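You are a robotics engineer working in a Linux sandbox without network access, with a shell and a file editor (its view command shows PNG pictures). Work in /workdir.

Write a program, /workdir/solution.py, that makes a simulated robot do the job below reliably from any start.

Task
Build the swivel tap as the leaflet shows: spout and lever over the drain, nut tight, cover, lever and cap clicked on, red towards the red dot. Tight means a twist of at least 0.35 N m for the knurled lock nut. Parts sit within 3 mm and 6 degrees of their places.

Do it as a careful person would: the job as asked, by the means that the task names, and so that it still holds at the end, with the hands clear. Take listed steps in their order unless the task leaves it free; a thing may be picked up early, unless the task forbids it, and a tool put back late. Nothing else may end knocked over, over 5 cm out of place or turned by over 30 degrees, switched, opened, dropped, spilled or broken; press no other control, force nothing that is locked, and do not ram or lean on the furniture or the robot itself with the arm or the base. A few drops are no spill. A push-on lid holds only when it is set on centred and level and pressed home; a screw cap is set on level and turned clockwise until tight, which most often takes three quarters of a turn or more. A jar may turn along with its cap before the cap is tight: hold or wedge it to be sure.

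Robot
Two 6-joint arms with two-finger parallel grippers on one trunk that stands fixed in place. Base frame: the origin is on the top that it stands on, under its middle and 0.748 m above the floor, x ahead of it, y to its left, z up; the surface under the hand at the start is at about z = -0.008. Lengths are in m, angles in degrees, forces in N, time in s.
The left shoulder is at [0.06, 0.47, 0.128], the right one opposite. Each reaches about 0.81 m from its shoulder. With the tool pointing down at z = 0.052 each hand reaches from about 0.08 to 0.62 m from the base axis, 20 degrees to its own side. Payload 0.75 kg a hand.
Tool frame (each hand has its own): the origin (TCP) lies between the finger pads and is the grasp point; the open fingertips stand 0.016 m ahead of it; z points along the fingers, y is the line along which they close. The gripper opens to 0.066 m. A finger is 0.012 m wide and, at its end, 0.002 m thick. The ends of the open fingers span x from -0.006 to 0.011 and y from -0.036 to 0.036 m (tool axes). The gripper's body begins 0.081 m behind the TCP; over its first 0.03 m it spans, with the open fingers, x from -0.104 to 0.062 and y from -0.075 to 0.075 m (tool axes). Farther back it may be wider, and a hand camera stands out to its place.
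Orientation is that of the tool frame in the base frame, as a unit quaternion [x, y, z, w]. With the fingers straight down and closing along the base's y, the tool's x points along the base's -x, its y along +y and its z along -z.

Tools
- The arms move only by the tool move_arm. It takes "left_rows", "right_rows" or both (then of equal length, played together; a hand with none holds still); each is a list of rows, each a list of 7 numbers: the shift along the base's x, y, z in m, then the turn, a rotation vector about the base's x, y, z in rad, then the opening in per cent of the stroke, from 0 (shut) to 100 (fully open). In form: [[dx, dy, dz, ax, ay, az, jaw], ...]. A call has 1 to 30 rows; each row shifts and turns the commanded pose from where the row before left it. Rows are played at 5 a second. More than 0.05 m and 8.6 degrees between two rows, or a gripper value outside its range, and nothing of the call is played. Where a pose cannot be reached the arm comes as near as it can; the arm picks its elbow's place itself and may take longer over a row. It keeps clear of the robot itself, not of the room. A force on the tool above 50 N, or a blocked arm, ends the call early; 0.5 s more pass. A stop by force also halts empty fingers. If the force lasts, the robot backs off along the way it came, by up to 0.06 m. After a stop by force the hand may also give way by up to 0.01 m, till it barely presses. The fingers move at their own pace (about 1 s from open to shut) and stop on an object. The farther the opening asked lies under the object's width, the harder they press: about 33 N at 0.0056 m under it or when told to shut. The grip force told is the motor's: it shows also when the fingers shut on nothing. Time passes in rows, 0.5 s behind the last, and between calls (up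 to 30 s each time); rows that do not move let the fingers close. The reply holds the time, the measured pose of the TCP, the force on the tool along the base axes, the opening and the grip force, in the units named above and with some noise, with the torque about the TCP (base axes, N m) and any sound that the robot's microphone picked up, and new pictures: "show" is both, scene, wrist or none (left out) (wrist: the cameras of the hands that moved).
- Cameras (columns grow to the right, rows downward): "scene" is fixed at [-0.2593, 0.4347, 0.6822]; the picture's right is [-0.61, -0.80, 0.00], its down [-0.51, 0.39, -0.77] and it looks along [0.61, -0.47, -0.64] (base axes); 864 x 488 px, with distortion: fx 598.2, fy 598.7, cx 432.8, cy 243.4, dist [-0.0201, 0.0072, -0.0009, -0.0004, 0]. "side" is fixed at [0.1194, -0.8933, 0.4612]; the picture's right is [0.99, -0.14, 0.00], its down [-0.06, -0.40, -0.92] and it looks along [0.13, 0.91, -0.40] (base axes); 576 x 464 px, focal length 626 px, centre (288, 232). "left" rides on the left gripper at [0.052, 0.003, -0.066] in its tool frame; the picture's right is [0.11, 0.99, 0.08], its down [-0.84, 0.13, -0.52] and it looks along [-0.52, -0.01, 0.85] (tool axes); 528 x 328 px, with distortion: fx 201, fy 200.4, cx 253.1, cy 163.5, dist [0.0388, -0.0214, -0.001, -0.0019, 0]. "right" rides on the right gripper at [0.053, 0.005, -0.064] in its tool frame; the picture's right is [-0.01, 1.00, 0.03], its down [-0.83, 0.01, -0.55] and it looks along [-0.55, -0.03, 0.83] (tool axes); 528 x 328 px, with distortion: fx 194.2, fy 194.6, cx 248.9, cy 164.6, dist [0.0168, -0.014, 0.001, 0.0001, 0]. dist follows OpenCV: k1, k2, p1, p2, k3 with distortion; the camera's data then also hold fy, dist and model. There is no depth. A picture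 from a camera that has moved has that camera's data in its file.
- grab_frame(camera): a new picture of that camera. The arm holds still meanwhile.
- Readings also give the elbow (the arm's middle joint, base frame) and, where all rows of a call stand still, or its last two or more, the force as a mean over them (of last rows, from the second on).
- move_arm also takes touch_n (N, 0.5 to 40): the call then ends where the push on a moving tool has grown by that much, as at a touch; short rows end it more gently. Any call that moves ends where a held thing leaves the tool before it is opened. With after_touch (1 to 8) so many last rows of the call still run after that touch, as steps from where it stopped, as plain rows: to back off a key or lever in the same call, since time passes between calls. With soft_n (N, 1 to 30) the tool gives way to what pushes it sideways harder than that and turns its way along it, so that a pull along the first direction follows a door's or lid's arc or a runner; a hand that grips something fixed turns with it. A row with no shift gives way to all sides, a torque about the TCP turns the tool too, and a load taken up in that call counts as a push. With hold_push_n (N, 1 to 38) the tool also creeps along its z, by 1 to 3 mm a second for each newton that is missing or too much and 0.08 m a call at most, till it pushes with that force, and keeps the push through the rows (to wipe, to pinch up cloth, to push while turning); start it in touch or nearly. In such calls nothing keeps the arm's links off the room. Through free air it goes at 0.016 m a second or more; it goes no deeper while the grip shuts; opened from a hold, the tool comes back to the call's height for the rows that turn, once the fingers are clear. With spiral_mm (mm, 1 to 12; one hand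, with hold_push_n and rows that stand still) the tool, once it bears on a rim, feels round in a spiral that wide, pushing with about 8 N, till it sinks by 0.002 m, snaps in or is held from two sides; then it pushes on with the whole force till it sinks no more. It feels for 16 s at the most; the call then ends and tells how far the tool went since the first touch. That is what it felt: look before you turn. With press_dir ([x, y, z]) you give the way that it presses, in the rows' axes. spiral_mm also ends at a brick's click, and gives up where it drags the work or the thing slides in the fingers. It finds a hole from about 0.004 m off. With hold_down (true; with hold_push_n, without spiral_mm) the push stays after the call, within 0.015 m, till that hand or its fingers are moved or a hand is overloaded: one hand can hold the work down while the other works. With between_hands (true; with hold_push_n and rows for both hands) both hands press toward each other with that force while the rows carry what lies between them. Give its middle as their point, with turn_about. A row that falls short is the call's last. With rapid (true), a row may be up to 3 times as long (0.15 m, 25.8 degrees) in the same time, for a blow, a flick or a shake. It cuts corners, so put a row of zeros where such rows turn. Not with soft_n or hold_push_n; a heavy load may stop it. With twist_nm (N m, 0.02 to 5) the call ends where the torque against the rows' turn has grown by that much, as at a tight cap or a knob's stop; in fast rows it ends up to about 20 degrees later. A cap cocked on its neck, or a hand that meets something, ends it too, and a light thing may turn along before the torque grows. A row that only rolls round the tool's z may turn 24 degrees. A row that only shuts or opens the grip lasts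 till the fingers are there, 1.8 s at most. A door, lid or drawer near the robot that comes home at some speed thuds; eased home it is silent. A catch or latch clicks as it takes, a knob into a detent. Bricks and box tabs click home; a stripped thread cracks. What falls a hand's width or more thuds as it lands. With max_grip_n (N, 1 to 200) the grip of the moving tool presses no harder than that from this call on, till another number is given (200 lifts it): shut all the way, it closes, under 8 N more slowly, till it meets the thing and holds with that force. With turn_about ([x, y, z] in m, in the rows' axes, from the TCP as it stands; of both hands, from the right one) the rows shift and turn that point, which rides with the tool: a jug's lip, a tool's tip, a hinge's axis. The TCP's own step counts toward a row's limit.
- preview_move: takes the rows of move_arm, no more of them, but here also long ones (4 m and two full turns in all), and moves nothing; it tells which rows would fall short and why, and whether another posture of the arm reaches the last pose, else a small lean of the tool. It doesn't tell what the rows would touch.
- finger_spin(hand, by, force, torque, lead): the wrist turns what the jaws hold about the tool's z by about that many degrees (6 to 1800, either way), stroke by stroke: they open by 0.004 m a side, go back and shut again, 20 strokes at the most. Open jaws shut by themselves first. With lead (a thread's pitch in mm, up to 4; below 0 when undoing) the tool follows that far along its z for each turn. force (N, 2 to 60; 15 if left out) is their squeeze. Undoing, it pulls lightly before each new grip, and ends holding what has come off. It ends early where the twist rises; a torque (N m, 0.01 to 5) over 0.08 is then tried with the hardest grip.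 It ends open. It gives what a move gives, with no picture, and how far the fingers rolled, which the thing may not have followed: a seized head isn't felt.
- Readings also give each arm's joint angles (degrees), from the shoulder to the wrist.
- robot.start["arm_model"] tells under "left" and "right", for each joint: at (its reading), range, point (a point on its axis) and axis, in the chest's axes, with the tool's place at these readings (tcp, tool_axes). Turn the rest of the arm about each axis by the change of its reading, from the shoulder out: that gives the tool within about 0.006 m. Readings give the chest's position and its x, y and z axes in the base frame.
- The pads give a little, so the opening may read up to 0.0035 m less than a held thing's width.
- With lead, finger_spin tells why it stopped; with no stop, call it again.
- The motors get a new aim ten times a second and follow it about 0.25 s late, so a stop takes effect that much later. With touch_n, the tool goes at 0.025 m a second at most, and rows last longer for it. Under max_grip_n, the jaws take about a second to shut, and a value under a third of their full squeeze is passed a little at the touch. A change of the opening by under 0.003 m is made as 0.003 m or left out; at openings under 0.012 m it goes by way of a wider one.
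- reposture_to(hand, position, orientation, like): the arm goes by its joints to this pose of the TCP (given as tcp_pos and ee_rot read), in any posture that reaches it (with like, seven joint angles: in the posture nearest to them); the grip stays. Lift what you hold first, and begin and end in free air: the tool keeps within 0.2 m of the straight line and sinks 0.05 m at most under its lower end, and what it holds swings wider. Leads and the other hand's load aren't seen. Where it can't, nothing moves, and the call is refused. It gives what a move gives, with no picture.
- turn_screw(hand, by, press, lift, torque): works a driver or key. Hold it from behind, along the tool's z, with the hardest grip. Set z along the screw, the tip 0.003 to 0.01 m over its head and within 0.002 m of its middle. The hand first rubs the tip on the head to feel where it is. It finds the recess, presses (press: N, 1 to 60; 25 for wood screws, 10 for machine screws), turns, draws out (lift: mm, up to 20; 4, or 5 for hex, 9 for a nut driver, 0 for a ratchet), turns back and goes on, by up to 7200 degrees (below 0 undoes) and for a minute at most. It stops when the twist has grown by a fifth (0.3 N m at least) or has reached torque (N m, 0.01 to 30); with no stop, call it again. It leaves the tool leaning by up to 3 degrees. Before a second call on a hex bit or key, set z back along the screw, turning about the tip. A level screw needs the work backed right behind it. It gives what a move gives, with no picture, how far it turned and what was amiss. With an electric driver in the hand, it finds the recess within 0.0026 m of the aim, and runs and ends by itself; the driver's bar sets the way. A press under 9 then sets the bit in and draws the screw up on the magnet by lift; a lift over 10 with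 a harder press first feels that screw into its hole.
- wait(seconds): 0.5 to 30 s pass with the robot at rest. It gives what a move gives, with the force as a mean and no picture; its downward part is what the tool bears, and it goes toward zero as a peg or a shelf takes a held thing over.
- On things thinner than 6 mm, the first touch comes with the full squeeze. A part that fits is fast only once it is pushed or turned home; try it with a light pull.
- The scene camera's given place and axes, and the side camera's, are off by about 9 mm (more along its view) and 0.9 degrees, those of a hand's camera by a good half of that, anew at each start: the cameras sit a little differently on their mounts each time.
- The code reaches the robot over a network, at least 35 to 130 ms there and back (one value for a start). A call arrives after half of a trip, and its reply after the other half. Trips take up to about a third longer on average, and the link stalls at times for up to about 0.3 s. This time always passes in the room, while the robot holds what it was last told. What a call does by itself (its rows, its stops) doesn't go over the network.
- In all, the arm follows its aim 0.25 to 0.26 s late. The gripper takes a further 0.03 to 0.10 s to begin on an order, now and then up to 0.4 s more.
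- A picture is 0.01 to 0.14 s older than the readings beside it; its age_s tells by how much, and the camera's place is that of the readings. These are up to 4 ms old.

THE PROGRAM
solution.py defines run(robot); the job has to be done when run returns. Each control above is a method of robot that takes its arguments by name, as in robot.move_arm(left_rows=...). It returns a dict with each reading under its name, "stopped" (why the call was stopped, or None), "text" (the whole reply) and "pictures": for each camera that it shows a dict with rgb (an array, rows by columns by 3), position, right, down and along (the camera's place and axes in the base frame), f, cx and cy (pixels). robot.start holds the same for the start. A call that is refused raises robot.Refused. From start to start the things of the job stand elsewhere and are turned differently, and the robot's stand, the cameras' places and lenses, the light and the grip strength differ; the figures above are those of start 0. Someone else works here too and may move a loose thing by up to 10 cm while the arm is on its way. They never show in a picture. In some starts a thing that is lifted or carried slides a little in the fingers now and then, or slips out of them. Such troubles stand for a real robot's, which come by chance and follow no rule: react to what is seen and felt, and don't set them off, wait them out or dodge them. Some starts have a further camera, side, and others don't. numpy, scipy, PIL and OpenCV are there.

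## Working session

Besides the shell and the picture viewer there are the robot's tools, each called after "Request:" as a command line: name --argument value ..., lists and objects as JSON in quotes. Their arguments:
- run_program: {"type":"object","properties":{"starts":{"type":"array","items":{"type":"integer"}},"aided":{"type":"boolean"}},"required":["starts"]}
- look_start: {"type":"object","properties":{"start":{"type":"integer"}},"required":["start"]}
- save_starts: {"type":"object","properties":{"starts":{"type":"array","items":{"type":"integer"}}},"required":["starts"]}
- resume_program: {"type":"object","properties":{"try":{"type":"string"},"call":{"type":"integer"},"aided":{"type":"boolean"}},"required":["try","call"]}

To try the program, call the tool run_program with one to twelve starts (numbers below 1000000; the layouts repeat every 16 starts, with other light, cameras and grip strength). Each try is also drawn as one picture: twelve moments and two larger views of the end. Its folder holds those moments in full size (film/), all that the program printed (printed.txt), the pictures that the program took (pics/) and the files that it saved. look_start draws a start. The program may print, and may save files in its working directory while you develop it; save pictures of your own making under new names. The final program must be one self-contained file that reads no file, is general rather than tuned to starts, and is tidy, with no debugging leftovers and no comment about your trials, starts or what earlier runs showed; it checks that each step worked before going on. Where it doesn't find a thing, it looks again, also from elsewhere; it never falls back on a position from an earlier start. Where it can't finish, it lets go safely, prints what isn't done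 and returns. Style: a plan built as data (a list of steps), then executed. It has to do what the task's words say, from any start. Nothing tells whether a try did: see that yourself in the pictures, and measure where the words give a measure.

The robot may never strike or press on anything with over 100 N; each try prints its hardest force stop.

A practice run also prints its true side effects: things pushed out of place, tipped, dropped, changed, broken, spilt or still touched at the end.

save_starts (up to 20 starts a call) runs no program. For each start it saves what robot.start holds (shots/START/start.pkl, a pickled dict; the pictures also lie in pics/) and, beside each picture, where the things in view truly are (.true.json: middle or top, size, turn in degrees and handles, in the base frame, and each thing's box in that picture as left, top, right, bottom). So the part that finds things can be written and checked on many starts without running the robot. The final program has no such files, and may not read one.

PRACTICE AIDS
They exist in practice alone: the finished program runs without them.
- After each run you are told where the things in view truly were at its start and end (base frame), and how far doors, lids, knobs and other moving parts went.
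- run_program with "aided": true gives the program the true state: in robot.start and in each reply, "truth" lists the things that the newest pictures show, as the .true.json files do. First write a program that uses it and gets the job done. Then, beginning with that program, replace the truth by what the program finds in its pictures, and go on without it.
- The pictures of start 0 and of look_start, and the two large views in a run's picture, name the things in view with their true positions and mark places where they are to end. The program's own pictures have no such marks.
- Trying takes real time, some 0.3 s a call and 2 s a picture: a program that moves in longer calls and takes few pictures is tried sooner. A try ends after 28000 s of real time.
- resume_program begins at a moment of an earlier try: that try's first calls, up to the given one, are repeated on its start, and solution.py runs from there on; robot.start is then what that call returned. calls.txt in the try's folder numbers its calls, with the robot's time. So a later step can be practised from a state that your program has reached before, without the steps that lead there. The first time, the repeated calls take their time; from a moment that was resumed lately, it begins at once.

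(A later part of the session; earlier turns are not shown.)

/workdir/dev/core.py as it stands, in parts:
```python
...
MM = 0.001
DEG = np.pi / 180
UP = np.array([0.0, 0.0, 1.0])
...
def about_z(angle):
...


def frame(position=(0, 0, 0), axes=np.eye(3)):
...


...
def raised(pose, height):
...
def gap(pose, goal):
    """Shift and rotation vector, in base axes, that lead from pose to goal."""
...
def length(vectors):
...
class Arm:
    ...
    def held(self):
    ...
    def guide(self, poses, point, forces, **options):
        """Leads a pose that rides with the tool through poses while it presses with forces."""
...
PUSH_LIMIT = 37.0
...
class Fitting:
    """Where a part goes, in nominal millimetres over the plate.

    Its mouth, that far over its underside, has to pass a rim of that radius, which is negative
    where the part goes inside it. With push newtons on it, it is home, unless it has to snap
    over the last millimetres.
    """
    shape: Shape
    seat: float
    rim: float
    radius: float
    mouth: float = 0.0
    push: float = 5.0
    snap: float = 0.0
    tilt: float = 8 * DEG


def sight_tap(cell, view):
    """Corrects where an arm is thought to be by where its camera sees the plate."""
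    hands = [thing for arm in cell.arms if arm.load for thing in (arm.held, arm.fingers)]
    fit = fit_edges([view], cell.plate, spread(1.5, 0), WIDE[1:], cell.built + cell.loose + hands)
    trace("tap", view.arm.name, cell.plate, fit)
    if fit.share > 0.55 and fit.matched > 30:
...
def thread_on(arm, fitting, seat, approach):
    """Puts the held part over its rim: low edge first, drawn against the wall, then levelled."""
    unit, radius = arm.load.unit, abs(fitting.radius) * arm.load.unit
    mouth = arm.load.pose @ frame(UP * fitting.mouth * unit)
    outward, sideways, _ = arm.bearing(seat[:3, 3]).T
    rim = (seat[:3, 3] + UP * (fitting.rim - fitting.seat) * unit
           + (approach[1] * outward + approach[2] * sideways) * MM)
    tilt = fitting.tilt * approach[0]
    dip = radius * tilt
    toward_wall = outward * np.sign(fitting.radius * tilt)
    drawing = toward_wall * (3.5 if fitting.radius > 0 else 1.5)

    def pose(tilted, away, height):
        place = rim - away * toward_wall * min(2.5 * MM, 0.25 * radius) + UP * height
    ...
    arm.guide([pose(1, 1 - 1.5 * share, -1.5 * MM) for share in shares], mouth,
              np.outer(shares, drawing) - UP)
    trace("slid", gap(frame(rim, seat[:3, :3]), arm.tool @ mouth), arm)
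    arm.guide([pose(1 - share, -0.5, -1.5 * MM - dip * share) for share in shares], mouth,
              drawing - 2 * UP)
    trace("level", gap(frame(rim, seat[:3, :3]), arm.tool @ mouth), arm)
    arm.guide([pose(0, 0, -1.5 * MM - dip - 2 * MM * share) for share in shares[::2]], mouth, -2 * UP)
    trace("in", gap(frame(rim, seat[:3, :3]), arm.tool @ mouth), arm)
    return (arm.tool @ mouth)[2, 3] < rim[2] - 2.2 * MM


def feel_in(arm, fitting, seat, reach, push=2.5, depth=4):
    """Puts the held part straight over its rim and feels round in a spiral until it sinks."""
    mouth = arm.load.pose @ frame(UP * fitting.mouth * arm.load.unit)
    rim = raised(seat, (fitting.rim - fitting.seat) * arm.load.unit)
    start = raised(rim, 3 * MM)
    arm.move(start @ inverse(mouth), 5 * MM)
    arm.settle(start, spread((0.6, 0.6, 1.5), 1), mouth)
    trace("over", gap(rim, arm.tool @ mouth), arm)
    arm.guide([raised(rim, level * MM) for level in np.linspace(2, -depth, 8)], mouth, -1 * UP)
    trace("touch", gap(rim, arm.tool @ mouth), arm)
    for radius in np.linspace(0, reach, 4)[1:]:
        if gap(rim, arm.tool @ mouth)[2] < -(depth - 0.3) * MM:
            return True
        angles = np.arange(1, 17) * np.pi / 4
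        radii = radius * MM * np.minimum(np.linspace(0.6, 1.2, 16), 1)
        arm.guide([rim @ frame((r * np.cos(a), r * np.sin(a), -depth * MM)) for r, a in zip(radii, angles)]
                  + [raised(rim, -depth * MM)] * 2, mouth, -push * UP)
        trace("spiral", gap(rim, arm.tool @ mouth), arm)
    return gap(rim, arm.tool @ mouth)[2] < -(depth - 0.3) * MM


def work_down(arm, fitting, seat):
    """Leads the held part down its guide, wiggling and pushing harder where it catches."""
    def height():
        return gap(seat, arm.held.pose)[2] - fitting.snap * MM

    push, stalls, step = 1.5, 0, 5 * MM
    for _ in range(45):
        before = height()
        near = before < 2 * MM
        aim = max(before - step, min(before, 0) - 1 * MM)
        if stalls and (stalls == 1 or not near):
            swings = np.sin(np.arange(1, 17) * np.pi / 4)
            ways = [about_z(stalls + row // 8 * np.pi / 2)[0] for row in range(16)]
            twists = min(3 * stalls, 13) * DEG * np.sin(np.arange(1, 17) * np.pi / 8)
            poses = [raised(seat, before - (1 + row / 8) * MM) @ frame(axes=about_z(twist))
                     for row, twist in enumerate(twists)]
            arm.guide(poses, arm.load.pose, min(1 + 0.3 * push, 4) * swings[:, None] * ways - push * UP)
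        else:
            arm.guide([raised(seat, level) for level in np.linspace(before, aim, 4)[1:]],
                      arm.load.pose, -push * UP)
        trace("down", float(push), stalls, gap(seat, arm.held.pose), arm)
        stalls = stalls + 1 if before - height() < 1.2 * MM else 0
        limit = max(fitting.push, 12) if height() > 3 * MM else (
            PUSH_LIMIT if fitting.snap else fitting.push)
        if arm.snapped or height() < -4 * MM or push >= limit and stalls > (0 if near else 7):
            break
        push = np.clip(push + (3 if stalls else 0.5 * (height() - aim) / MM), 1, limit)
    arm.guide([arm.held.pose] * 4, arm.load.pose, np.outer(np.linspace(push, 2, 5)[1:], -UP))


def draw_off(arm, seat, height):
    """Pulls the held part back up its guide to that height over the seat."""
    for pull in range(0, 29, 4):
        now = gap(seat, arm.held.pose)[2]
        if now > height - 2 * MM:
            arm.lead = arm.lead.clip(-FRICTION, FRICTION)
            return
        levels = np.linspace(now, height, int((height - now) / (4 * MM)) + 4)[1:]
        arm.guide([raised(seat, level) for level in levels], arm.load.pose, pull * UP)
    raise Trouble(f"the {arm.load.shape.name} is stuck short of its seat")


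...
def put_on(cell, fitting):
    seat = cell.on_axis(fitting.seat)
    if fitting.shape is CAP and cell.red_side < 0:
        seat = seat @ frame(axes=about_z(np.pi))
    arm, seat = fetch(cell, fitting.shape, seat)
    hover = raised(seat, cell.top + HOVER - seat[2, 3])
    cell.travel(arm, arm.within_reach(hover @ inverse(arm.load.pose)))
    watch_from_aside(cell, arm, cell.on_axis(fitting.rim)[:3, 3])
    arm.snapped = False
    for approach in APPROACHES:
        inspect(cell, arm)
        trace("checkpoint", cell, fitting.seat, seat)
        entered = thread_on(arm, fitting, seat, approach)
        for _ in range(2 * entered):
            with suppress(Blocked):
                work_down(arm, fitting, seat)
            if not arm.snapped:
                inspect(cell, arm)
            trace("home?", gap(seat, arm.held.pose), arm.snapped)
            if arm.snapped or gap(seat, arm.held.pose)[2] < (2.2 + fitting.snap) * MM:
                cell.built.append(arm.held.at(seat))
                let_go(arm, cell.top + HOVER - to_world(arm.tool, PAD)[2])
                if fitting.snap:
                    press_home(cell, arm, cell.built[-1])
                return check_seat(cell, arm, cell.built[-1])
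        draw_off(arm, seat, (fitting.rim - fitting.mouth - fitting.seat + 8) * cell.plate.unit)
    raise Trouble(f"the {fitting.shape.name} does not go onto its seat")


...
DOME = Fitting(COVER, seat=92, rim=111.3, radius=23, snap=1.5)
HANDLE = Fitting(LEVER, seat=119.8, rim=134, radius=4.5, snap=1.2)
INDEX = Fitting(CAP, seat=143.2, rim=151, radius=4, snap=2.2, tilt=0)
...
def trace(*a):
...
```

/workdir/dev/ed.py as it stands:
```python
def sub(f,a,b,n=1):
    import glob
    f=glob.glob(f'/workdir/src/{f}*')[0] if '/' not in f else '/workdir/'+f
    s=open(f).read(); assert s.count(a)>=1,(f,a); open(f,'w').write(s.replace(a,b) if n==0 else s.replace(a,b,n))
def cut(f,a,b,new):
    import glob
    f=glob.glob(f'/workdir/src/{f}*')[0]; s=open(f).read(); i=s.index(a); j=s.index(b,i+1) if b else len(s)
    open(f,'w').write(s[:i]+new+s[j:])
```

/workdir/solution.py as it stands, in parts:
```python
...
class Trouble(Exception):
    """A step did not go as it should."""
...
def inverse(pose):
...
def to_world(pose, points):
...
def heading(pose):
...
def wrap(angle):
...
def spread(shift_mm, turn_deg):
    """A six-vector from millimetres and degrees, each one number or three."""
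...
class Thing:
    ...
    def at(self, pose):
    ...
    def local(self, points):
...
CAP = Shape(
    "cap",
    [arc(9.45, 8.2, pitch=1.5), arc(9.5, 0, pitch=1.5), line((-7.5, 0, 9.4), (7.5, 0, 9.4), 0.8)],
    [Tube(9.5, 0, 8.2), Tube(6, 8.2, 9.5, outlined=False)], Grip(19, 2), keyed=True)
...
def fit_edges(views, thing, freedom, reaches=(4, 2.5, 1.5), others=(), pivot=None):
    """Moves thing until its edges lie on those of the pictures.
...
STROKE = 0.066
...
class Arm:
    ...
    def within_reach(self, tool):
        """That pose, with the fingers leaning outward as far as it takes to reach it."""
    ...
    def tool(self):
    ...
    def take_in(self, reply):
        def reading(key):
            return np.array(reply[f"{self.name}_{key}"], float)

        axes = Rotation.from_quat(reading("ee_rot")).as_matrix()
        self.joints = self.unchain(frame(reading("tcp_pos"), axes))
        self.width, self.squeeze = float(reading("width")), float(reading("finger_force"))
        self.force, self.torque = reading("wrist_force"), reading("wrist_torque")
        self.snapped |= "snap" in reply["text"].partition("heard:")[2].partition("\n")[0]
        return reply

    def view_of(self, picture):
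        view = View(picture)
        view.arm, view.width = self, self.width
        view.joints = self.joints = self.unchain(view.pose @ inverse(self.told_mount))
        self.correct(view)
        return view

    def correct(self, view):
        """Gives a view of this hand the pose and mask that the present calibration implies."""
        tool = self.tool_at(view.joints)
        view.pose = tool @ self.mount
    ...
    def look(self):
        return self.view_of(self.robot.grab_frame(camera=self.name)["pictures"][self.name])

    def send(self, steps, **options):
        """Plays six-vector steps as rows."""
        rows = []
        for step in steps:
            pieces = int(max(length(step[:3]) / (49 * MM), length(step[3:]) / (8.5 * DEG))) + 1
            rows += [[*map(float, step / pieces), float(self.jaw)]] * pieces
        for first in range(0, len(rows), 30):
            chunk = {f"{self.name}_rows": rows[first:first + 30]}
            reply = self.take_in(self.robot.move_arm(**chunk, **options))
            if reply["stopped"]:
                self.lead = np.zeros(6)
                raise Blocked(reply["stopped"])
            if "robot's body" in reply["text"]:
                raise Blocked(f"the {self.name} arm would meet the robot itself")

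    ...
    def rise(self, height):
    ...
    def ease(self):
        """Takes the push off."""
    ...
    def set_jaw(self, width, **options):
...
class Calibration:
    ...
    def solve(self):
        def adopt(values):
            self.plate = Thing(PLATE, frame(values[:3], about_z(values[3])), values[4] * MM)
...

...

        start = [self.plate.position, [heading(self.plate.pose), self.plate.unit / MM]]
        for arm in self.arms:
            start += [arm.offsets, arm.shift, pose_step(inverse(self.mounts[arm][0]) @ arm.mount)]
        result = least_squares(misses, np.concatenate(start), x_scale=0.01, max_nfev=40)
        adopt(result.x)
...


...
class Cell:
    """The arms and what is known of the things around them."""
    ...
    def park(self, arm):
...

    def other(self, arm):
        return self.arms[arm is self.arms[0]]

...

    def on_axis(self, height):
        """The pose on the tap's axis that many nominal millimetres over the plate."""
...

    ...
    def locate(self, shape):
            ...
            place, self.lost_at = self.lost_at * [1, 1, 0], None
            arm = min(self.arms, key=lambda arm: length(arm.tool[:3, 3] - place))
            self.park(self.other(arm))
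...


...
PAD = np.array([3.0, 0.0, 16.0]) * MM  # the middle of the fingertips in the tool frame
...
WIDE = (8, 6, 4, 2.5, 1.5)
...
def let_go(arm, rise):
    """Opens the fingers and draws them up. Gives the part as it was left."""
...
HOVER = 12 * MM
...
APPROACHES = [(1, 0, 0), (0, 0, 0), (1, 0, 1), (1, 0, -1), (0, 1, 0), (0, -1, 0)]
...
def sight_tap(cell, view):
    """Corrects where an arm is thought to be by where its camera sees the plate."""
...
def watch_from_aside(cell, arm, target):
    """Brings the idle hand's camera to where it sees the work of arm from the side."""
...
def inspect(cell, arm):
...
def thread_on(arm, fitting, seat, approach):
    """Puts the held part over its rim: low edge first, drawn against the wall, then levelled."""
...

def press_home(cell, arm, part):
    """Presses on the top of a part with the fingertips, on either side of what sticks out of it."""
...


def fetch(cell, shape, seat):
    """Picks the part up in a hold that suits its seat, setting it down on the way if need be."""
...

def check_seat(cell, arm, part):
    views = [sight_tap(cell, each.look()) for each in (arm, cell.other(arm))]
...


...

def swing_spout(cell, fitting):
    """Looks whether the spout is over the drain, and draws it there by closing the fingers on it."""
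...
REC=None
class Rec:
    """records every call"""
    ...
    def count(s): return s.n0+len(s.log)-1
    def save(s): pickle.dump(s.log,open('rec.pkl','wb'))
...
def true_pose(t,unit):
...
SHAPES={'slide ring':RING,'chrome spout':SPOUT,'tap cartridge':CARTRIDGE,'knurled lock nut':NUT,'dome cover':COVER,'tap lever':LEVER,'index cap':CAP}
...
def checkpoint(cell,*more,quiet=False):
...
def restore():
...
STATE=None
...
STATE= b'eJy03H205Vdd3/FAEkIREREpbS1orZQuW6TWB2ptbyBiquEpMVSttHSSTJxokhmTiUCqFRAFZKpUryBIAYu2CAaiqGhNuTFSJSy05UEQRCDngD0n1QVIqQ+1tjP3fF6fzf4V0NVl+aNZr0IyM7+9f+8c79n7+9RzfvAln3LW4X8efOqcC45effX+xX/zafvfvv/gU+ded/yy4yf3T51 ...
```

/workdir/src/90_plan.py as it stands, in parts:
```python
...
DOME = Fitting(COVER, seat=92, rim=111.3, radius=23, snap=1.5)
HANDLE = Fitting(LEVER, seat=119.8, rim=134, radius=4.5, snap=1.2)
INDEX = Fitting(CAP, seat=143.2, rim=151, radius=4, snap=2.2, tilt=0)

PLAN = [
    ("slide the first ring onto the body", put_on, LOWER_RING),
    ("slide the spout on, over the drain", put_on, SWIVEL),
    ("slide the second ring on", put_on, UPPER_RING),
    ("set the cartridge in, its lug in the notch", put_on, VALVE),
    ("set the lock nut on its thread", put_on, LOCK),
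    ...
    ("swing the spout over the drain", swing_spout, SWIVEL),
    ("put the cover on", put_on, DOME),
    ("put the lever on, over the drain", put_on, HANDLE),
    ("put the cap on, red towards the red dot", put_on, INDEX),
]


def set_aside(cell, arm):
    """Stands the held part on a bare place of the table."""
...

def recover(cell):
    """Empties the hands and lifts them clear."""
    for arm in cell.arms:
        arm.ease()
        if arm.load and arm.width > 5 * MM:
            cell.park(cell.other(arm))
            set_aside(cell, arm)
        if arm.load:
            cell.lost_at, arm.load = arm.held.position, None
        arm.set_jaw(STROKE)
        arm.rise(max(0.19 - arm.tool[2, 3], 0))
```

```bash
cd /workdir && python3 dev/sum.py cartridge 037 | cut -c1-900; echo; python3 dev/sum.py lever 037 | cut -c1-700
```

```text
037_start11 
  =left 1.62 0 in(-1.9,0.3,-5.2) 2:19 2:14 2:10 2:5 2:1 3:-1 3:-1 6:-1 9:-1 12:-1 15:-1 17:-1 home?(z-0.9 a-0.3) SEAT(z-1.0 a-1.7 0.69/271)
037_start12 
  =right 2 0 in(-0.5,-1.0,-6.8) 2:16 2:10 1:7 2:2 2:1 5:0 6:0 9:0 12:0 15:-0 17:-0 home?(z-0.4 a-1.2) SEAT(z-0.8 a-0.6 0.69/259)
037_start13 
  =right 2.91 0 in(-0.4,-0.6,-4.9) 2:18 2:13 2:10 3:7 3:7 6:4 7:-1 7:-1 10:-0 13:-0 16:-0 17:-0 home?(z0.2 a1.2) SEAT(z-0.4 a1.2 0.64/281)
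037_start15 
  =right 4.23 -20 in(-2.2,-3.2,-2.9) 2:26 4:24 6:21 7:19 9:13 8:10 9:8 10:8 13:4 14:0 14:-0 17:-0 home?(z-0.5 a3.0) SEAT(z-0.5 a-4.4 0.84/264)
037_start6 
  =left 2.42 -10 in(0.7,0.0,-4.2) 2:20 2:16 2:13 3:9 4:6 5:6 8:-1 7:-1 10:-1 13:-1 16:-1 17:-1 home?(z-1.2 a-3.2) SEAT(z-1.5 a-1.4 0.76/261)
037_start7 
  =right 2.59 -10 in(-0.8,-1.2,-1.2) in(-0.3,0.6,-4.1) 2:21 2:20 5:13 4:7 4:7 7:4 8:-0 8:-0 11:-0 14:-1 17:-1 home?(z0.6 a0.3) SEAT(z-1.0 a-1.3 0.68/270)
037_start8 
  =right 2.34 -10 in(-1.4,-2.1,-1.9) in(-0.4,0.2,-1.3) in(-0.2,-2.4,-1.4) in(-1.8,-2.6,1.0) in(0.5,0.4,0.3) in(-0.7,-0.7,-0.7) s not go onto its seat 
  =right 2.29 -10 in(-1.5,-2.1,-2.3) 2:28 4:27 8:26 9:26 12:24 14:24 17:22 17:22 17:21 17:20 17:19 17:19 17:17 17:17 17:16 17:14 17:14 17:12 17:12 17:11 17:10 17:9 17:9 17:8 17:7 17:7 17:5 17:5 17:4 17:2 17:1 home?(z3.1 a1.1) 2:3 4:3 8:3 10:2 14:1 16:1 17:1 home?(z1.6 a0.1) SEAT(z1.4 a1.4 0.77/277)
037_start9 
  =right 4.35 -20 in(-4.7,-3.8,0.2) in(-0.5,-0.6,-4.9) 2:19 2:13 1:8 1:6 3:2 3:-0 4:-0 7:-0 10:-0 13:-0 16:-0 17:-0 home?(z-1.1 a-1.7) SEAT(z-1.4 a-1.1 0.77/266)

037_start11 
  =right 0.497 False 0 
  =left 0.788 0 in(1.7,-2.7,-0.1) in(0.6,0.6,-5.0) 2:2 1:2 4:1 7:2 10:1 13:1 16:1  snap 19:-1 home?(z-1.1 a0.3) SEAT(z-0.1 a0.1 0.78/265)
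037_start12 
  =left 1.94 -10 in(-0.2,-2.4,0.3) in(-0.5,0.8,-8.5) 2:2 2:2 5:2 8:2 11:2 14:2 17:2 20:2 23:2 26:2 29:2 32:2 35:2  snap 37:1 home?(z0.4 a0.2) SEAT(z0.2 a0.0 0.74/280)
037_start13 
  =right 0.689 0 in(-0.5,0.4,-1.1) in(0.4,0.2,-0.7) in(-0.3,0.1,-1.7) in(0.3,-0.1,-2.6) 2:6 2:3 2:2 5:-0 5:-0 8:-1 11:-1 14:-0 17:-1  snap 20:-1 home?(z-1.6 a-0.2) SEAT(z-0.6 a-0.7 0.68/247)
037_start15 
  =left 0.784 0 in(2.8,-1.6,0.7) in(-0.5,0.1,-2.5) 2:7 1:2 1:2 4:2 7:2 10:2 13:2 16:2 19:2 22:2 25:2 28:2  snap 31:1 home?(z0.9 a-0.0) SEAT(z0.5 a-0.2 0.89/287)
037_start6 
  =left 0.688 0 in(2.3,-1.5,0.0) in(0.8,0.4,-1.6) in(0.6,0.3,-2.7) 2:8 2:4 3:2 4:2 6:2 10:2 12:1 16:1 18:1 22:1 24:1 28:0 30:-1 30:-5 home?(z1.6 a-0.1)  snap SEAT(z-0.2 a-0.2 0.79/261)
037_start7 
  =right 2.69 10 in(0.4,1.5,0.0) in(-0.6,-0.1,-5.7) 2:2 1:2 4:2 7:2 10:2 13:2 16:2 19:2 22:2 25:1 28:1 31:1 34:1  snap 37:0 home?(z0.7 a0.1) SEAT(z-0.1 a-0.2 0.74/295)
037_start8 
  =right 1.76 -10 in(-1.4,0.2,-0.6) in(0.5,0.5,-5.5) 2:2 1:2 4:2 7:2 10:2 13:2 16:2 19:2 22:2 25:2 28:1 31:1 34:1 37:1 home?(z2.4 a0.2)  snap SEAT(z0.9 a0.0 0.83/254)
037_start9 
  =left 3.47 0 manded pose is now the 
  =left 1.35 0  not where it was seen 
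  =left 0.96 0 in(-0.5,-0.7,-1.0) in(-0.2,-0.2,-1.2) in(1.8,-1.4,0.7) in(-0.8,0.6,-6.0) 2:2 1:2 4:2 7:2 10:2 13:2 16:2 19:2 22:2 25:2 28:2  snap 31:0 home?(z0.6 a-0.1) SEAT(z0.9 a-0.1 0.72/282)
```

```bash
cd /workdir && for p in "lock nut" cover cap; do python3 dev/sum.py "$p" 037 | cut -c1-420; echo; done
```

```text
037_start11 
  =right 6.65 -30 in(-0.1,0.3,-3.5) 2:4 4:1 3:1 home?(z1.6 a0.3) SEAT(z0.4 a0.0 0.68/214)
037_start12 
  =right 1.1 0 in(-0.5,-0.6,-4.5) 2:1 3:1 home?(z0.6 a-0.2) SEAT(z-0.2 a-0.0 0.67/214)
037_start13 
  =right 3.82 0 in(0.4,1.0,-3.7) 2:3 4:0 3:0 home?(z0.3 a0.1) SEAT(z0.2 a0.0 0.63/224)
037_start15 
  =right 3.38 -20 in(0.8,1.3,-4.3) 2:3 3:1 3:1 home?(z0.3 a-0.1) SEAT(z0.1 a-0.0 0.78/215)
037_start6 
  =right 0.425 False 0 
  =left 0.882 0 in(0.2,0.5,-6.1) 2:1 3:1 home?(z0.0 a0.3) SEAT(z0.6 a-0.0 0.66/220)
037_start7 
  =right 1.74 -10 in(0.5,0.8,-2.7) 2:4 4:2 3:2 home?(z1.7 a-0.0) SEAT(z1.2 a0.0 0.64/232)
037_start8 
  =right 1.86 -10 in(0.2,1.4,-3.7) 2:4 4:-0 3:0 home?(z-0.4 a-0.4) SEAT(z-0.7 a0.0 0.76/225)
037_start9 
  =right 3.6 -20 in(-0.7,-1.1,-2.7) 2:2 3:1 3:1 home?(z0.5 a-0.3) SEAT(z0.4 a-0.0 0.73/215)

037_start11 
  =left 1.94 0 in(-0.4,-0.4,-9.2) 2:3 1:2 1:1 4:1 7:1 10:1  snap 14:1 home?(z0.7 a-0.2) SEAT(z-1.0 a0.0 0.59/166)
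037_start12 
  =right 1.57 0 in(0.3,-0.7,-8.5) 2:2 1:2 4:2 7:2  snap 10:1 home?(z1.1 a-0.1) SEAT(z0.1 a0.0 0.66/224)
037_start13 
  =right 1.61 0 in(-0.1,0.1,-7.6) 2:5 1:1  snap 1:0 home?(z0.4 a-0.4) SEAT(z-1.0 a0.0 0.63/203)
037_start15 
  =right 4.42 -20 in(-0.3,-0.3,-3.1) 2:15 3:9 2:4 3:2 3:1 6:1 9:1 12:1 15:1 18:1 21:1 24:1 27:1 30:1 33:1 36:1 37:1 home?(z0.5 a-0.1)  snap SEAT(z-0.9 a-0.0 0.67/228)
037_start6 
  =right 0.336 False 0 
  =left 1.66 0 in(-0.4,-0.8,-8.5) 2:6 2:2 2:1 5:1 8:1 11:1 14:1 17:0 20:0 23:0  snap 26:-1 home?(z-0.5 a0.2) SEAT(z-1.5 a-0.0 0.69/150)
037_start7 
  =right 2.11 -10 in(-0.8,0.2,-3.9) 2:11 2:9 4:5 4:1 4:1  snap 7:-0 home?(z-0.1 a-0.1) SEAT(z-0.2 a-0.0 0.55/218)
037_start8 
  =right 3.35 10 in(-0.3,-0.2,-6.2) 2:8 1:8 4:2 4:1 4:1 7:1 10:1 13:1 16:1 19:1 22:1 25:1 28:0  snap 31:-0 home?(z0.1 a-0.1) SEAT(z-1.3 a0.0 0.78/138)
037_start9 
  =left 2.65 -10 in(0.0,0.3,-6.1) 2:9 2:5 3:2 3:1 6:1 9:1 12:1 15:1  snap 18:-0 home?(z0.0 a-0.1) SEAT(z-0.5 a-0.0 0.71/209)

037_start11 
  =left 3.26 -20 in(-0.2,1.0,-5.2) 2:2 4:2 8:2  snap 10:2 home?(z1.5 a-0.0) SEAT(z0.3 a-9.8 0.58/134) SEAT1(z-1.1 a-8.7 0.62/53)
037_start12 
  =right 1.38 0 in(-0.0,-0.5,-5.1) 2:2 4:2 8:2 10:2 14:2 16:2 20:2  snap 22:1 home?(z1.1 a-0.1) SEAT(z0.4 a-0.8 0.76/106) SEAT1(z0.3 a-0.0 0.64/22)
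037_start13 
  =right 0.73 0 in(-0.5,-1.0,-3.7) 2:4 4:-0 4:-0 7:-0  snap 10:-1 home?(z-1.2 a0.3) SEAT(z3.0 a0.8 0.66/117) SEAT1(z0.6 a0.2 0.70/37)
037_start15 
  =right 3.39 -20 in(-0.1,0.4,-6.4) 2:1  snap 4:-0 home?(z-0.4 a-0.5) SEAT(z0.6 a8.2 0.65/136) SEAT1(z-1.6 a2.7 0.70/54)
037_start6 
  =left 0.741 0 in(0.7,-0.4,-2.3) 2:2 2:2 5:2 8:2 11:2  snap 14:1 home?(z1.6 a-0.1) SEAT(z-0.1 a2.0 0.70/125) SEAT1(z0.3 a-4.0 0.65/40)
037_start7 
  =right 1.62 -10 in(0.1,-1.0,-2.5) 2:5 4:5 8:2 8:1 11:1 14:1  snap 17:0 home?(z0.5 a-0.0) SEAT(z0.3 a0.8 0.60/116) SEAT1(z-0.1 a-0.0 0.62/32)
037_start8 
  =right 3.47 10 in(0.8,1.1,-6.3) 2:2 4:2 8:2 10:2 14:2  snap 16:1 home?(z0.9 a0.0) SEAT(z0.6 a-1.3 0.69/124) SEAT1(z-0.5 a-5.4 0.50/40)
037_start9 
  =right 3.49 -20 in(0.3,-1.0,-6.0) 2:2 4:1 8:2 10:1 14:2 16:1 20:1 22:1 26:1 28:1  snap 32:0 home?(z0.4 a0.2) SEAT(z1.0 a-1.1 0.56/122) SEAT1(z1.0 a-0.0 0.64/39)
```

```bash
cd /workdir && ls runs | wc -l && grep -l "left the tool\|thud" runs/*/log.txt runs/*/printed.txt 2>/dev/null | while read f; do echo "== $f"; grep -n -B2 -A3 "left the tool\|thud" $f | cut -c1-230 | head -14; done
```

```text
62
== runs/034_start5/log.txt
212-[355] turn 960 -0.005 [-0.003  -0.001  -0.0007] l w42.6 g32 F[-8.  8.  0.]
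213-[356] turn 990 -0.195 [-0.0153 -0.0036 -0.0008] l w35.8 g32 F[-7.  8.  3.]
214:   [357]>> stopped in row 5 (left hand): the held thing left the tool; the commanded pose is now the measured one
215:TROUBLE 357 stopped in row 5 (left hand): the held thing left the tool; the commanded pose is now the 
216-[369] shut [0.2 -0.8 0.2 | 0.1 0.1 0.0] l w42.9 g33 F[-2.  3.  0.]
217-[370] turn 30 0.06 [-0.0014 -0.0016 -0.    ] l w42.6 g32 F[-3.  3.  1.]
218-[371] turn 60 0.07 [-0.0081 -0.007   0.0006] l w39.0 g31 F[-3. -0.  0.]
219:   [372]>> stopped in row 4 (left hand): the held thing left the tool; the commanded pose is now the measured one
220:TROUBLE 372 stopped in row 4 (left hand): the held thing left the tool; the commanded pose is now the 
221-[390] shut [0.6 -1.4 1.0 | -0.5 -0.2 0.0] l w42.2 g33 F[0. 0. 1.]
222-[391] turn 30 0 [-0.0029 -0.0085  0.0013] l w38.7 g32 F[  5. -12.   1.]
223:   [392]>> stopped in row 5 (left hand): the held thing left the tool; the commanded pose is now the measured one
224:TROUBLE 392 stopped in row 5 (left hand): the held thing left the tool; the commanded pose is now the 
225-[408] shut [0.1 -0.4 0.4 | -0.1 -0.2 -0.1] l w42.2 g32 F[ 5. -6.  1.]
== runs/037_start6/log.txt
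98-[174]   own slide ring [-0.3 0.3 -1.2 | -0.0 0.1 0.0] 0.88/165 lean 0.4 true-est [-0. -5.  2.] yaw 0 tilt 0
99-[174] load slide ring [-0.3 0.3 -1.2 | -0.0 0.1 0.0] 0.88/164 lean 0.4 true-est [-0. -5.  2.] yaw 0 tilt 0 l w51.3 g33 F[ 2. -0.  0.]
100:   [175]>> heard: thud | stopped in row 14 (left hand): the held thing left the tool; the commanded pose is now the measured one
101:TROUBLE 175 stopped in row 14 (left hand): the held thing left the tool; the commanded pose is now the
102-[188] stock slide ring 0.656 true-est [-3. -6.  1.] yaw -0 tilt 0
103-[188] == slide ring left 5.6 True 0
104-[190] measure slide ring [-1.4 0.5 -1.3 | -0.0 0.0 0.0] 0.89/182 lean 0.0 true-est [-1. -6.  3.] yaw -0 tilt 0
== runs/037_start9/log.txt
272-[451] measure lever [0.2 0.0 1.3 | 0.0 -0.0 -0.4] 0.74/167 lean 0.0 true-est [3. 0. 2.] yaw -2 tilt 0
273-[465] closed [0.6 0.1 -0.4 | 0.1 -0.1 -0.0] l w48.0 g33 F[  5. -10.   1.]
274:   [466]>> stopped in row 6 (left hand): the held thing left the tool; the commanded pose is now the measured one
275:TROUBLE 466 stopped in row 6 (left hand): the held thing left the tool; the commanded pose is now the 
276-[479] == lever left 1.35 True 0
277-[481] measure lever [-3.6 -3.4 -1.1 | 0.0 0.0 2.2] 0.27/169 lean 0.0 true-est [-8. 13.  5.] yaw -7 tilt 0
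278-TROUBLE 481 the lever is not where it was seen
== runs/034_start5/printed.txt
1:TROUBLE 357 stopped in row 5 (left hand): the held thing left the tool; the commanded pose is now the 
2:TROUBLE 372 stopped in row 4 (left hand): the held thing left the tool; the commanded pose is now the 
3:TROUBLE 392 stopped in row 5 (left hand): the held thing left the tool; the commanded pose is now the 
4:TROUBLE 410 stopped in row 5 (left hand): the held thing left the tool; the commanded pose is now the 
5:TROUBLE 427 stopped in row 5 (left hand): the held thing left the tool; the commanded pose is now the 
6-GAVE UP tighten the lock nut
7-calls 435 t 766
8-   TRUE ring z36.4, spout z41.7 a-1 t2, cartridge z74.6 a-2, ring z84.1 t2, nut z96.9
== runs/037_start6/printed.txt
1:TROUBLE 175 stopped in row 14 (left hand): the held thing left the tool; the commanded pose is now the
2-calls 621 t 1174
3-   TRUE ring z36.7, spout z42.6 a0 t1, cartridge z74.2 a-2, ring z84.1, cover z93.0, lever z119.6 a0, cap z143.3 a0
== runs/037_start9/printed.txt
1:TROUBLE 466 stopped in row 6 (left hand): the held thing left the tool; the commanded pose is now the 
2-TROUBLE 481 the lever is not where it was seen
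3-calls 647 t 1190
4-   TRUE ring z37.6, spout z44.6 a-1 t1, cartridge z75.6 a1, ring z85.6, cover z94.6, lever z121.6 a-1, cap z144.5 a-1
```

```bash
cd /workdir/dev && cat > e1.py <<'EOF'
from ed import *
cut('80','def feel_in(','def work_down(','')
sub('80','''    return (arm.tool @ mouth)[2, 3] < rim[2] - 2.2 * MM
''','''    miss = (arm.tool @ mouth)[:3, 3] - rim
    return miss[2] < (-0.5 if length(miss[:2]) < 1.3 * MM else -2.2) * MM
''')
sub('80','''    """Puts the held part over its rim: low edge first, drawn against the wall, then levelled."""
''','''    """Puts the held part over its rim: low edge first, drawn against the wall, then levelled.

    Tells whether it has begun to go on.
    """
''')
cut('80','def work_down(','def draw_off(','''def work_down(arm, fitting, seat):
    """Leads the held part down its guide, wiggling and pushing harder where it catches."""
    def height():
        return gap(seat, arm.held.pose)[2] - fitting.snap * MM

    push, stalls, trim = 1.5, 0, np.zeros(3)
    for _ in range(45):
        before, axis = height(), frame(trim) @ seat
        near = before < 2 * MM
        aim = max(before - 5 * MM, min(before, 0) - 1 * MM)
        if stalls and (stalls == 1 or not near):
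            swings = np.sin(np.arange(1, 17) * np.pi / 4)[:, None] * min(1 + 0.3 * push, 4)
            ways = [about_z(stalls + row // 8 * np.pi / 2)[0] for row in range(16)]
            twists = min(3 * stalls, 13) * DEG * np.sin(np.arange(1, 17) * np.pi / 8)
            poses = [raised(axis, before - (1 + row / 8) * MM) @ frame(axes=about_z(twist))
                     for row, twist in enumerate(twists)]
            arm.guide(poses, arm.load.pose, swings * ways - push * UP)
        else:
            arm.guide([raised(axis, level) for level in np.linspace(before, aim, 4)[1:]],
                      arm.load.pose, -push * UP)
        trace("down", float(push), stalls, gap(seat, arm.held.pose), arm, trim.round(4))
        stray = gap(seat, arm.held.pose)[:3] * [1, 1, 0]
        trim = (0.9 * trim - 0.7 * (stray - stray.clip(-MM, MM))).clip(-6 * MM, 6 * MM)
        stalls = stalls + 1 if before - height() < 1.2 * MM else 0
        limit = max(fitting.push, 12) if height() > 3 * MM else (
            PUSH_LIMIT if fitting.snap else fitting.push)
        on_rim = gap(seat, arm.held.pose)[2] > (fitting.travel - 2) * arm.load.unit
        if (arm.snapped or height() < -4 * MM or on_rim and stalls > 3
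                or push >= limit and stalls > (0 if near else 7)):
            break
        push = np.clip(push + (3 if stalls else 0.5 * (height() - aim) / MM), 1, limit)
    arm.guide([arm.held.pose] * 4, arm.load.pose, np.outer(np.linspace(push, 2, 5)[1:], -UP))


''')
sub('80','''    tilt: float = 8 * DEG

''','''    tilt: float = 8 * DEG

    @property
    def travel(self):
        """The way from the rim down to the seat."""
        return self.rim - self.mouth - self.seat

''')
sub('80','(fitting.rim - fitting.mouth - fitting.seat + 8) * cell.plate.unit','(fitting.travel + 8) * cell.plate.unit')
sub('90','radius=4.5, snap=1.2)','radius=4.5, snap=1.2, tilt=0)')
EOF
python3 e1.py; cd ..; grep -n "Refused" -r src dev/*.py | head; grep -h "refus\|Refus" runs/*/log.txt runs/*/printed.txt | sort | uniq -c | head; grep -h ">>" runs/037*/log.txt | sed 's/.*>>//; s/[0-9.]\+/N/g' | sort | uniq -c | sort -rn | cut -c1-260 | head -20
```

```text
dev/core.py:1855:        s._r=robot; s.start=robot.start; s.Refused=robot.Refused; s.log=[('start',{},robot.start)]; s.truth=robot.start.get('truth') or []; s.n0=0
dev/dbg.py:8:        s._r=robot; s.start=robot.start; s.Refused=robot.Refused; s.log=[('start',{},robot.start)]; s.truth=robot.start.get('truth') or []; s.n0=0
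dev/off.py:14:    class Refused(Exception): pass
      2 Refused: row 1 steps farther than a row can; nothing moved
     24  heard: snap
      6  stopped in row N (left hand): the torque grew by the amount asked; the commanded pose is now the measured one
      2  stopped in row N (right hand): the torque grew by the amount asked; the commanded pose is now the measured one
      1  stopped in row N (left hand): the held thing left the tool; the commanded pose is now the measured one
      1  heard: thud | stopped in row N (left hand): the held thing left the tool; the commanded pose is now the measured one
```

```bash
cd /workdir/dev && cat > e2.py <<'EOF'
from ed import *
# robot calls
sub('40','''        self.snapped |= "snap" in reply["text"].partition("heard:")[2].partition("\\n")[0]
        return reply
''','''        return reply

    def call(self, control, **arguments):
        """Uses a control of the robot and listens for the snap of a part going home."""
        try:
            reply = control(**arguments)
        except self.robot.Refused as refusal:
            raise Trouble(f"the robot refused: {refusal}") from None
        self.snapped |= "snap" in reply["text"].partition("heard:")[2].partition("\\n")[0]
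        return reply
''')
sub('40','''        return self.view_of(self.robot.grab_frame(camera=self.name)["pictures"][self.name])
''','''        reply = self.call(self.robot.grab_frame, camera=self.name)
        return self.view_of(reply["pictures"][self.name])
''')
sub('40','self.robot.move_arm(**chunk, **options)','self.call(self.robot.move_arm, **chunk, **options)')
sub('60','''    def on_axis(self, height):''','''    def nearer_hand(self, place):
        return min(self.arms, key=lambda arm: length((arm.tool[:3, 3] - place)[:2]))

    def on_axis(self, height):''')
sub('60','arm = min(self.arms, key=lambda arm: length(arm.tool[:3, 3] - place))','arm = self.nearer_hand(place)')
cut('80','def check_seat(','def swing_spout(','''def sight_seat(cell, arm, part):
    """The fit of a part on the tap to what both hands' cameras see."""
    views = [sight_tap(cell, each.look()) for each in cell.arms]
    others = [arm.fingers, *(thing for thing in cell.things if thing is not part)]
    fit = fit_edges(views, part, spread((1, 1, 3), (0, 0, 5 * part.shape.keyed)), WIDE, others)
    trace("SEAT", part, fit)
    return fit


def lead_home(cell, arm, fitting, seat):
    """Brings the held part from over the tap down to its seat, in as many ways as it takes."""
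    for approach in APPROACHES:
        inspect(cell, arm)
        entered = thread_on(arm, fitting, seat, approach)
        for _ in range(2 if entered else 0):
            with suppress(Blocked):
                work_down(arm, fitting, seat)
            if arm.snapped:
                return
            inspect(cell, arm)
            rest = gap(seat, arm.held.pose)[2] / arm.load.unit
            trace("home?", gap(seat, arm.held.pose), arm.snapped)
            if rest < 2.2 + fitting.snap:
                return
            if rest > fitting.travel - 2:
                break
        draw_off(arm, seat, (fitting.travel + 8) * cell.plate.unit)
    raise Trouble(f"the {fitting.shape.name} does not go onto its seat")


def put_on(cell, fitting):
    """Fetches a part, brings it to its seat, lets go and looks whether it has stayed there."""
    seat = cell.on_axis(fitting.seat)
    if fitting.shape is CAP and cell.red_side < 0:
        seat = seat @ frame(axes=about_z(np.pi))
    arm, seat = fetch(cell, fitting.shape, seat)
    hover = raised(seat, cell.top + HOVER - seat[2, 3])
    cell.travel(arm, arm.within_reach(hover @ inverse(arm.load.pose)))
    watch_from_aside(cell, arm, cell.on_axis(fitting.rim)[:3, 3])
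    arm.snapped = cell.other(arm).snapped = False
    lead_home(cell, arm, fitting, seat)
    part = arm.held.at(seat)
    cell.built.append(part)
    let_go(arm, cell.top + HOVER - to_world(arm.tool, PAD)[2])
    if sight_seat(cell, arm, part).share < 0.3 and not arm.snapped:
        cell.built.remove(part)
        cell.lost_at = part.position
        raise Trouble(f"the {part.shape.name} has not stayed on its seat")


def click_home(cell, fitting):
    """Presses the part until it has been heard to snap, or else is seen to be down."""
    part, arm = cell.built[-1], cell.nearer_hand(cell.plate.position)
    for _ in range(3):
        press_on(cell, arm, part)
        if any(each.snapped for each in cell.arms):
            return
    if (sight_seat(cell, arm, part).thing.position - part.position)[2] > fitting.snap * MM:
        raise Trouble(f"the {part.shape.name} does not click home")


''')
sub('80','def press_home(','def press_on(')
sub('90','''    ("put the cover on", put_on, DOME),
    ("put the lever on, over the drain", put_on, HANDLE),
    ("put the cap on, red towards the red dot", put_on, INDEX),
]
''','''    ("set the cover on", put_on, DOME),
    ("click the cover home", click_home, DOME),
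    ("set the lever on, over the drain", put_on, HANDLE),
    ("click the lever home", click_home, HANDLE),
    ("set the cap on, red towards the red dot", put_on, INDEX),
    ("click the cap home", click_home, INDEX),
    ("take the hands clear", Cell.clear),
]
ATTEMPTS = 6
''')
sub('90','''PLAN = [
''','''PLAN = [
    ("find the plate and the parts", Cell.survey),
''')
sub('60','''    def other(self, arm):''','''    def clear(self):
        for arm in self.arms:
            self.park(arm)

    def other(self, arm):''')
sub('60','''        for arm in self.arms:
            self.park(arm)
        fixed, views''','''        self.clear()
        fixed, views''')
open('/workdir/src/90_plan.py','a').write('''
def carry_out(cell, name, step, *arguments):
    """Tries one step of the plan until it has worked. Tells whether it has."""
    for _ in range(ATTEMPTS):
        try:
            step(cell, *arguments)
            print(f"Done: {name}.")
            return True
        except Trouble as trouble:
            print(f"Trouble with the step '{name}': {trouble}.")
            recover(cell)
    return False


def run(robot):
    cell = Cell(robot)
    for index, step in enumerate(PLAN):
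        if not carry_out(cell, *step):
            with suppress(Trouble):
                cell.clear()
            print("Not done:", "; ".join(name for name, *_ in PLAN[index:-1]))
            return
''')
cut('90','def recover(','def carry_out(','''def recover(cell):
    """Empties the hands and lifts them clear."""
    for arm in cell.arms:
        with suppress(Trouble):
            arm.ease()
            if arm.load and arm.width > 5 * MM:
                cell.park(cell.other(arm))
                set_aside(cell, arm)
        if arm.load:
            cell.lost_at, arm.load = arm.held.position, None
        with suppress(Trouble):
            arm.set_jaw(STROKE)
            arm.rise(max(0.19 - arm.tool[2, 3], 0))


''')
EOF
python3 e2.py; cd ..; cat > dev/h.py <<'EOF'
import traceback, builtins
LOG=open('log.txt','w')
def print(*a): builtins.print(*a,file=LOG,flush=True)
def say(*a): print(*a); builtins.print(*a)
def truly(c,out=print):
    REC.grab_frame(camera='scene'); u=c.plate.unit; o=[]
    for t in REC.truth:
        if t['name'] in SHAPES:
            P=true_pose(t,u); l=c.plate.local(P[:3,3])
            if length(l[:2])<30: o.append((l[2],f"{t['name'].split()[-1]} z{l[2]:.1f}"+(f" a{wrap(heading(P)-heading(c.plate.pose))/DEG:.0f}" if SHAPES[t['name']].keyed else '')+(f" t{t['tilt']}" if t['tilt'] else '')))
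    out('   TRUE',', '.join(s for _,s in sorted(o)))
def run(robot):
    r=Rec(robot); t0=time.time(); c=None
    try:
        if STATE: c,(i0,)=restore(); i0=FIRST or i0
        else: c=Cell(r); i0=0
        for i,(name,do,*f) in list(enumerate(PLAN))[i0:LAST]:
            if i: checkpoint(c,i)
            for k in range(ATTEMPTS):
                try: do(c,*f); print('DONE',name,r.count(),round(time.time()-t0)); truly(c); break
                except Trouble as e: say('TROUBLE',r.count(),str(e)[:70]); recover(c)
            else: say('GAVE UP',name); c.clear(); break
            if not i: print('plate',c.plate.position,c.plate.unit,c.red_side,len(c.loose))
    except Exception: say(traceback.format_exc()[-500:])
    finally: r.save()
    say('calls',r.count(),'t',round(time.time()-t0))
    if c and c.plate: truly(c,say)
LAST=99; FIRST=0
EOF
cat > release.py <<'EOF'
"""src/*.py without trace calls -> solution.py"""
import ast,glob,py_compile
s=''.join(open(f).read().rstrip('\n')+'\n\n\n' for f in sorted(glob.glob('/workdir/src/*.py'))).rstrip('\n')+'\n'
drop=set()
for n in ast.walk(ast.parse(s)):
    if isinstance(n,ast.Expr) and isinstance(n.value,ast.Call) and getattr(n.value.func,'id','')=='trace': drop|=set(range(n.lineno,n.end_lineno+1))
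s=''.join(l for i,l in enumerate(s.splitlines(True),1) if i not in drop)
assert 'trace' not in s and 'truth' not in s
open('/workdir/solution.py','w').write(s); py_compile.compile('/workdir/solution.py',doraise=True)
for i,l in enumerate(s.split('\n'),1):
    if len(l)>100: print('long',i,l.strip()[:50])
print(s.count('\n'),'lines')
EOF
python3 release.py; df -h /workdir | tail -1; du -sh runs
```

```text
long 332 "lock nut", [arc(22.6, 15), arc(10.75, 15, pitch=1
long 367 return Shape("fingers", [], [Block((0.356 * z - 7,
long 892 terms += [own[:6] / OFFSET_SPREAD, own[6:9] / (3 *
long 1060 tints = pooled(views, cap.world(ring)[None], lambd
long 1134 lack = max(min(22 * MM, 0.8 * gaps[0], 0.8 * gaps[
long 1208 calibration.plate = next((found[0].thing for found
long 1211 views += own + self.look_at(arm, calibration.plate
long 1508 posts.append((distance + 0.05 * behind_finger + ab
long 1544 arm.guide([pose(0, 0, -1.5 * MM - dip - 2 * MM * s
long 1684 """Looks whether the spout is over the drain, and 
1882 lines
/dev/vda        252G  5.0G   77G   7% /
3.3G	runs
```

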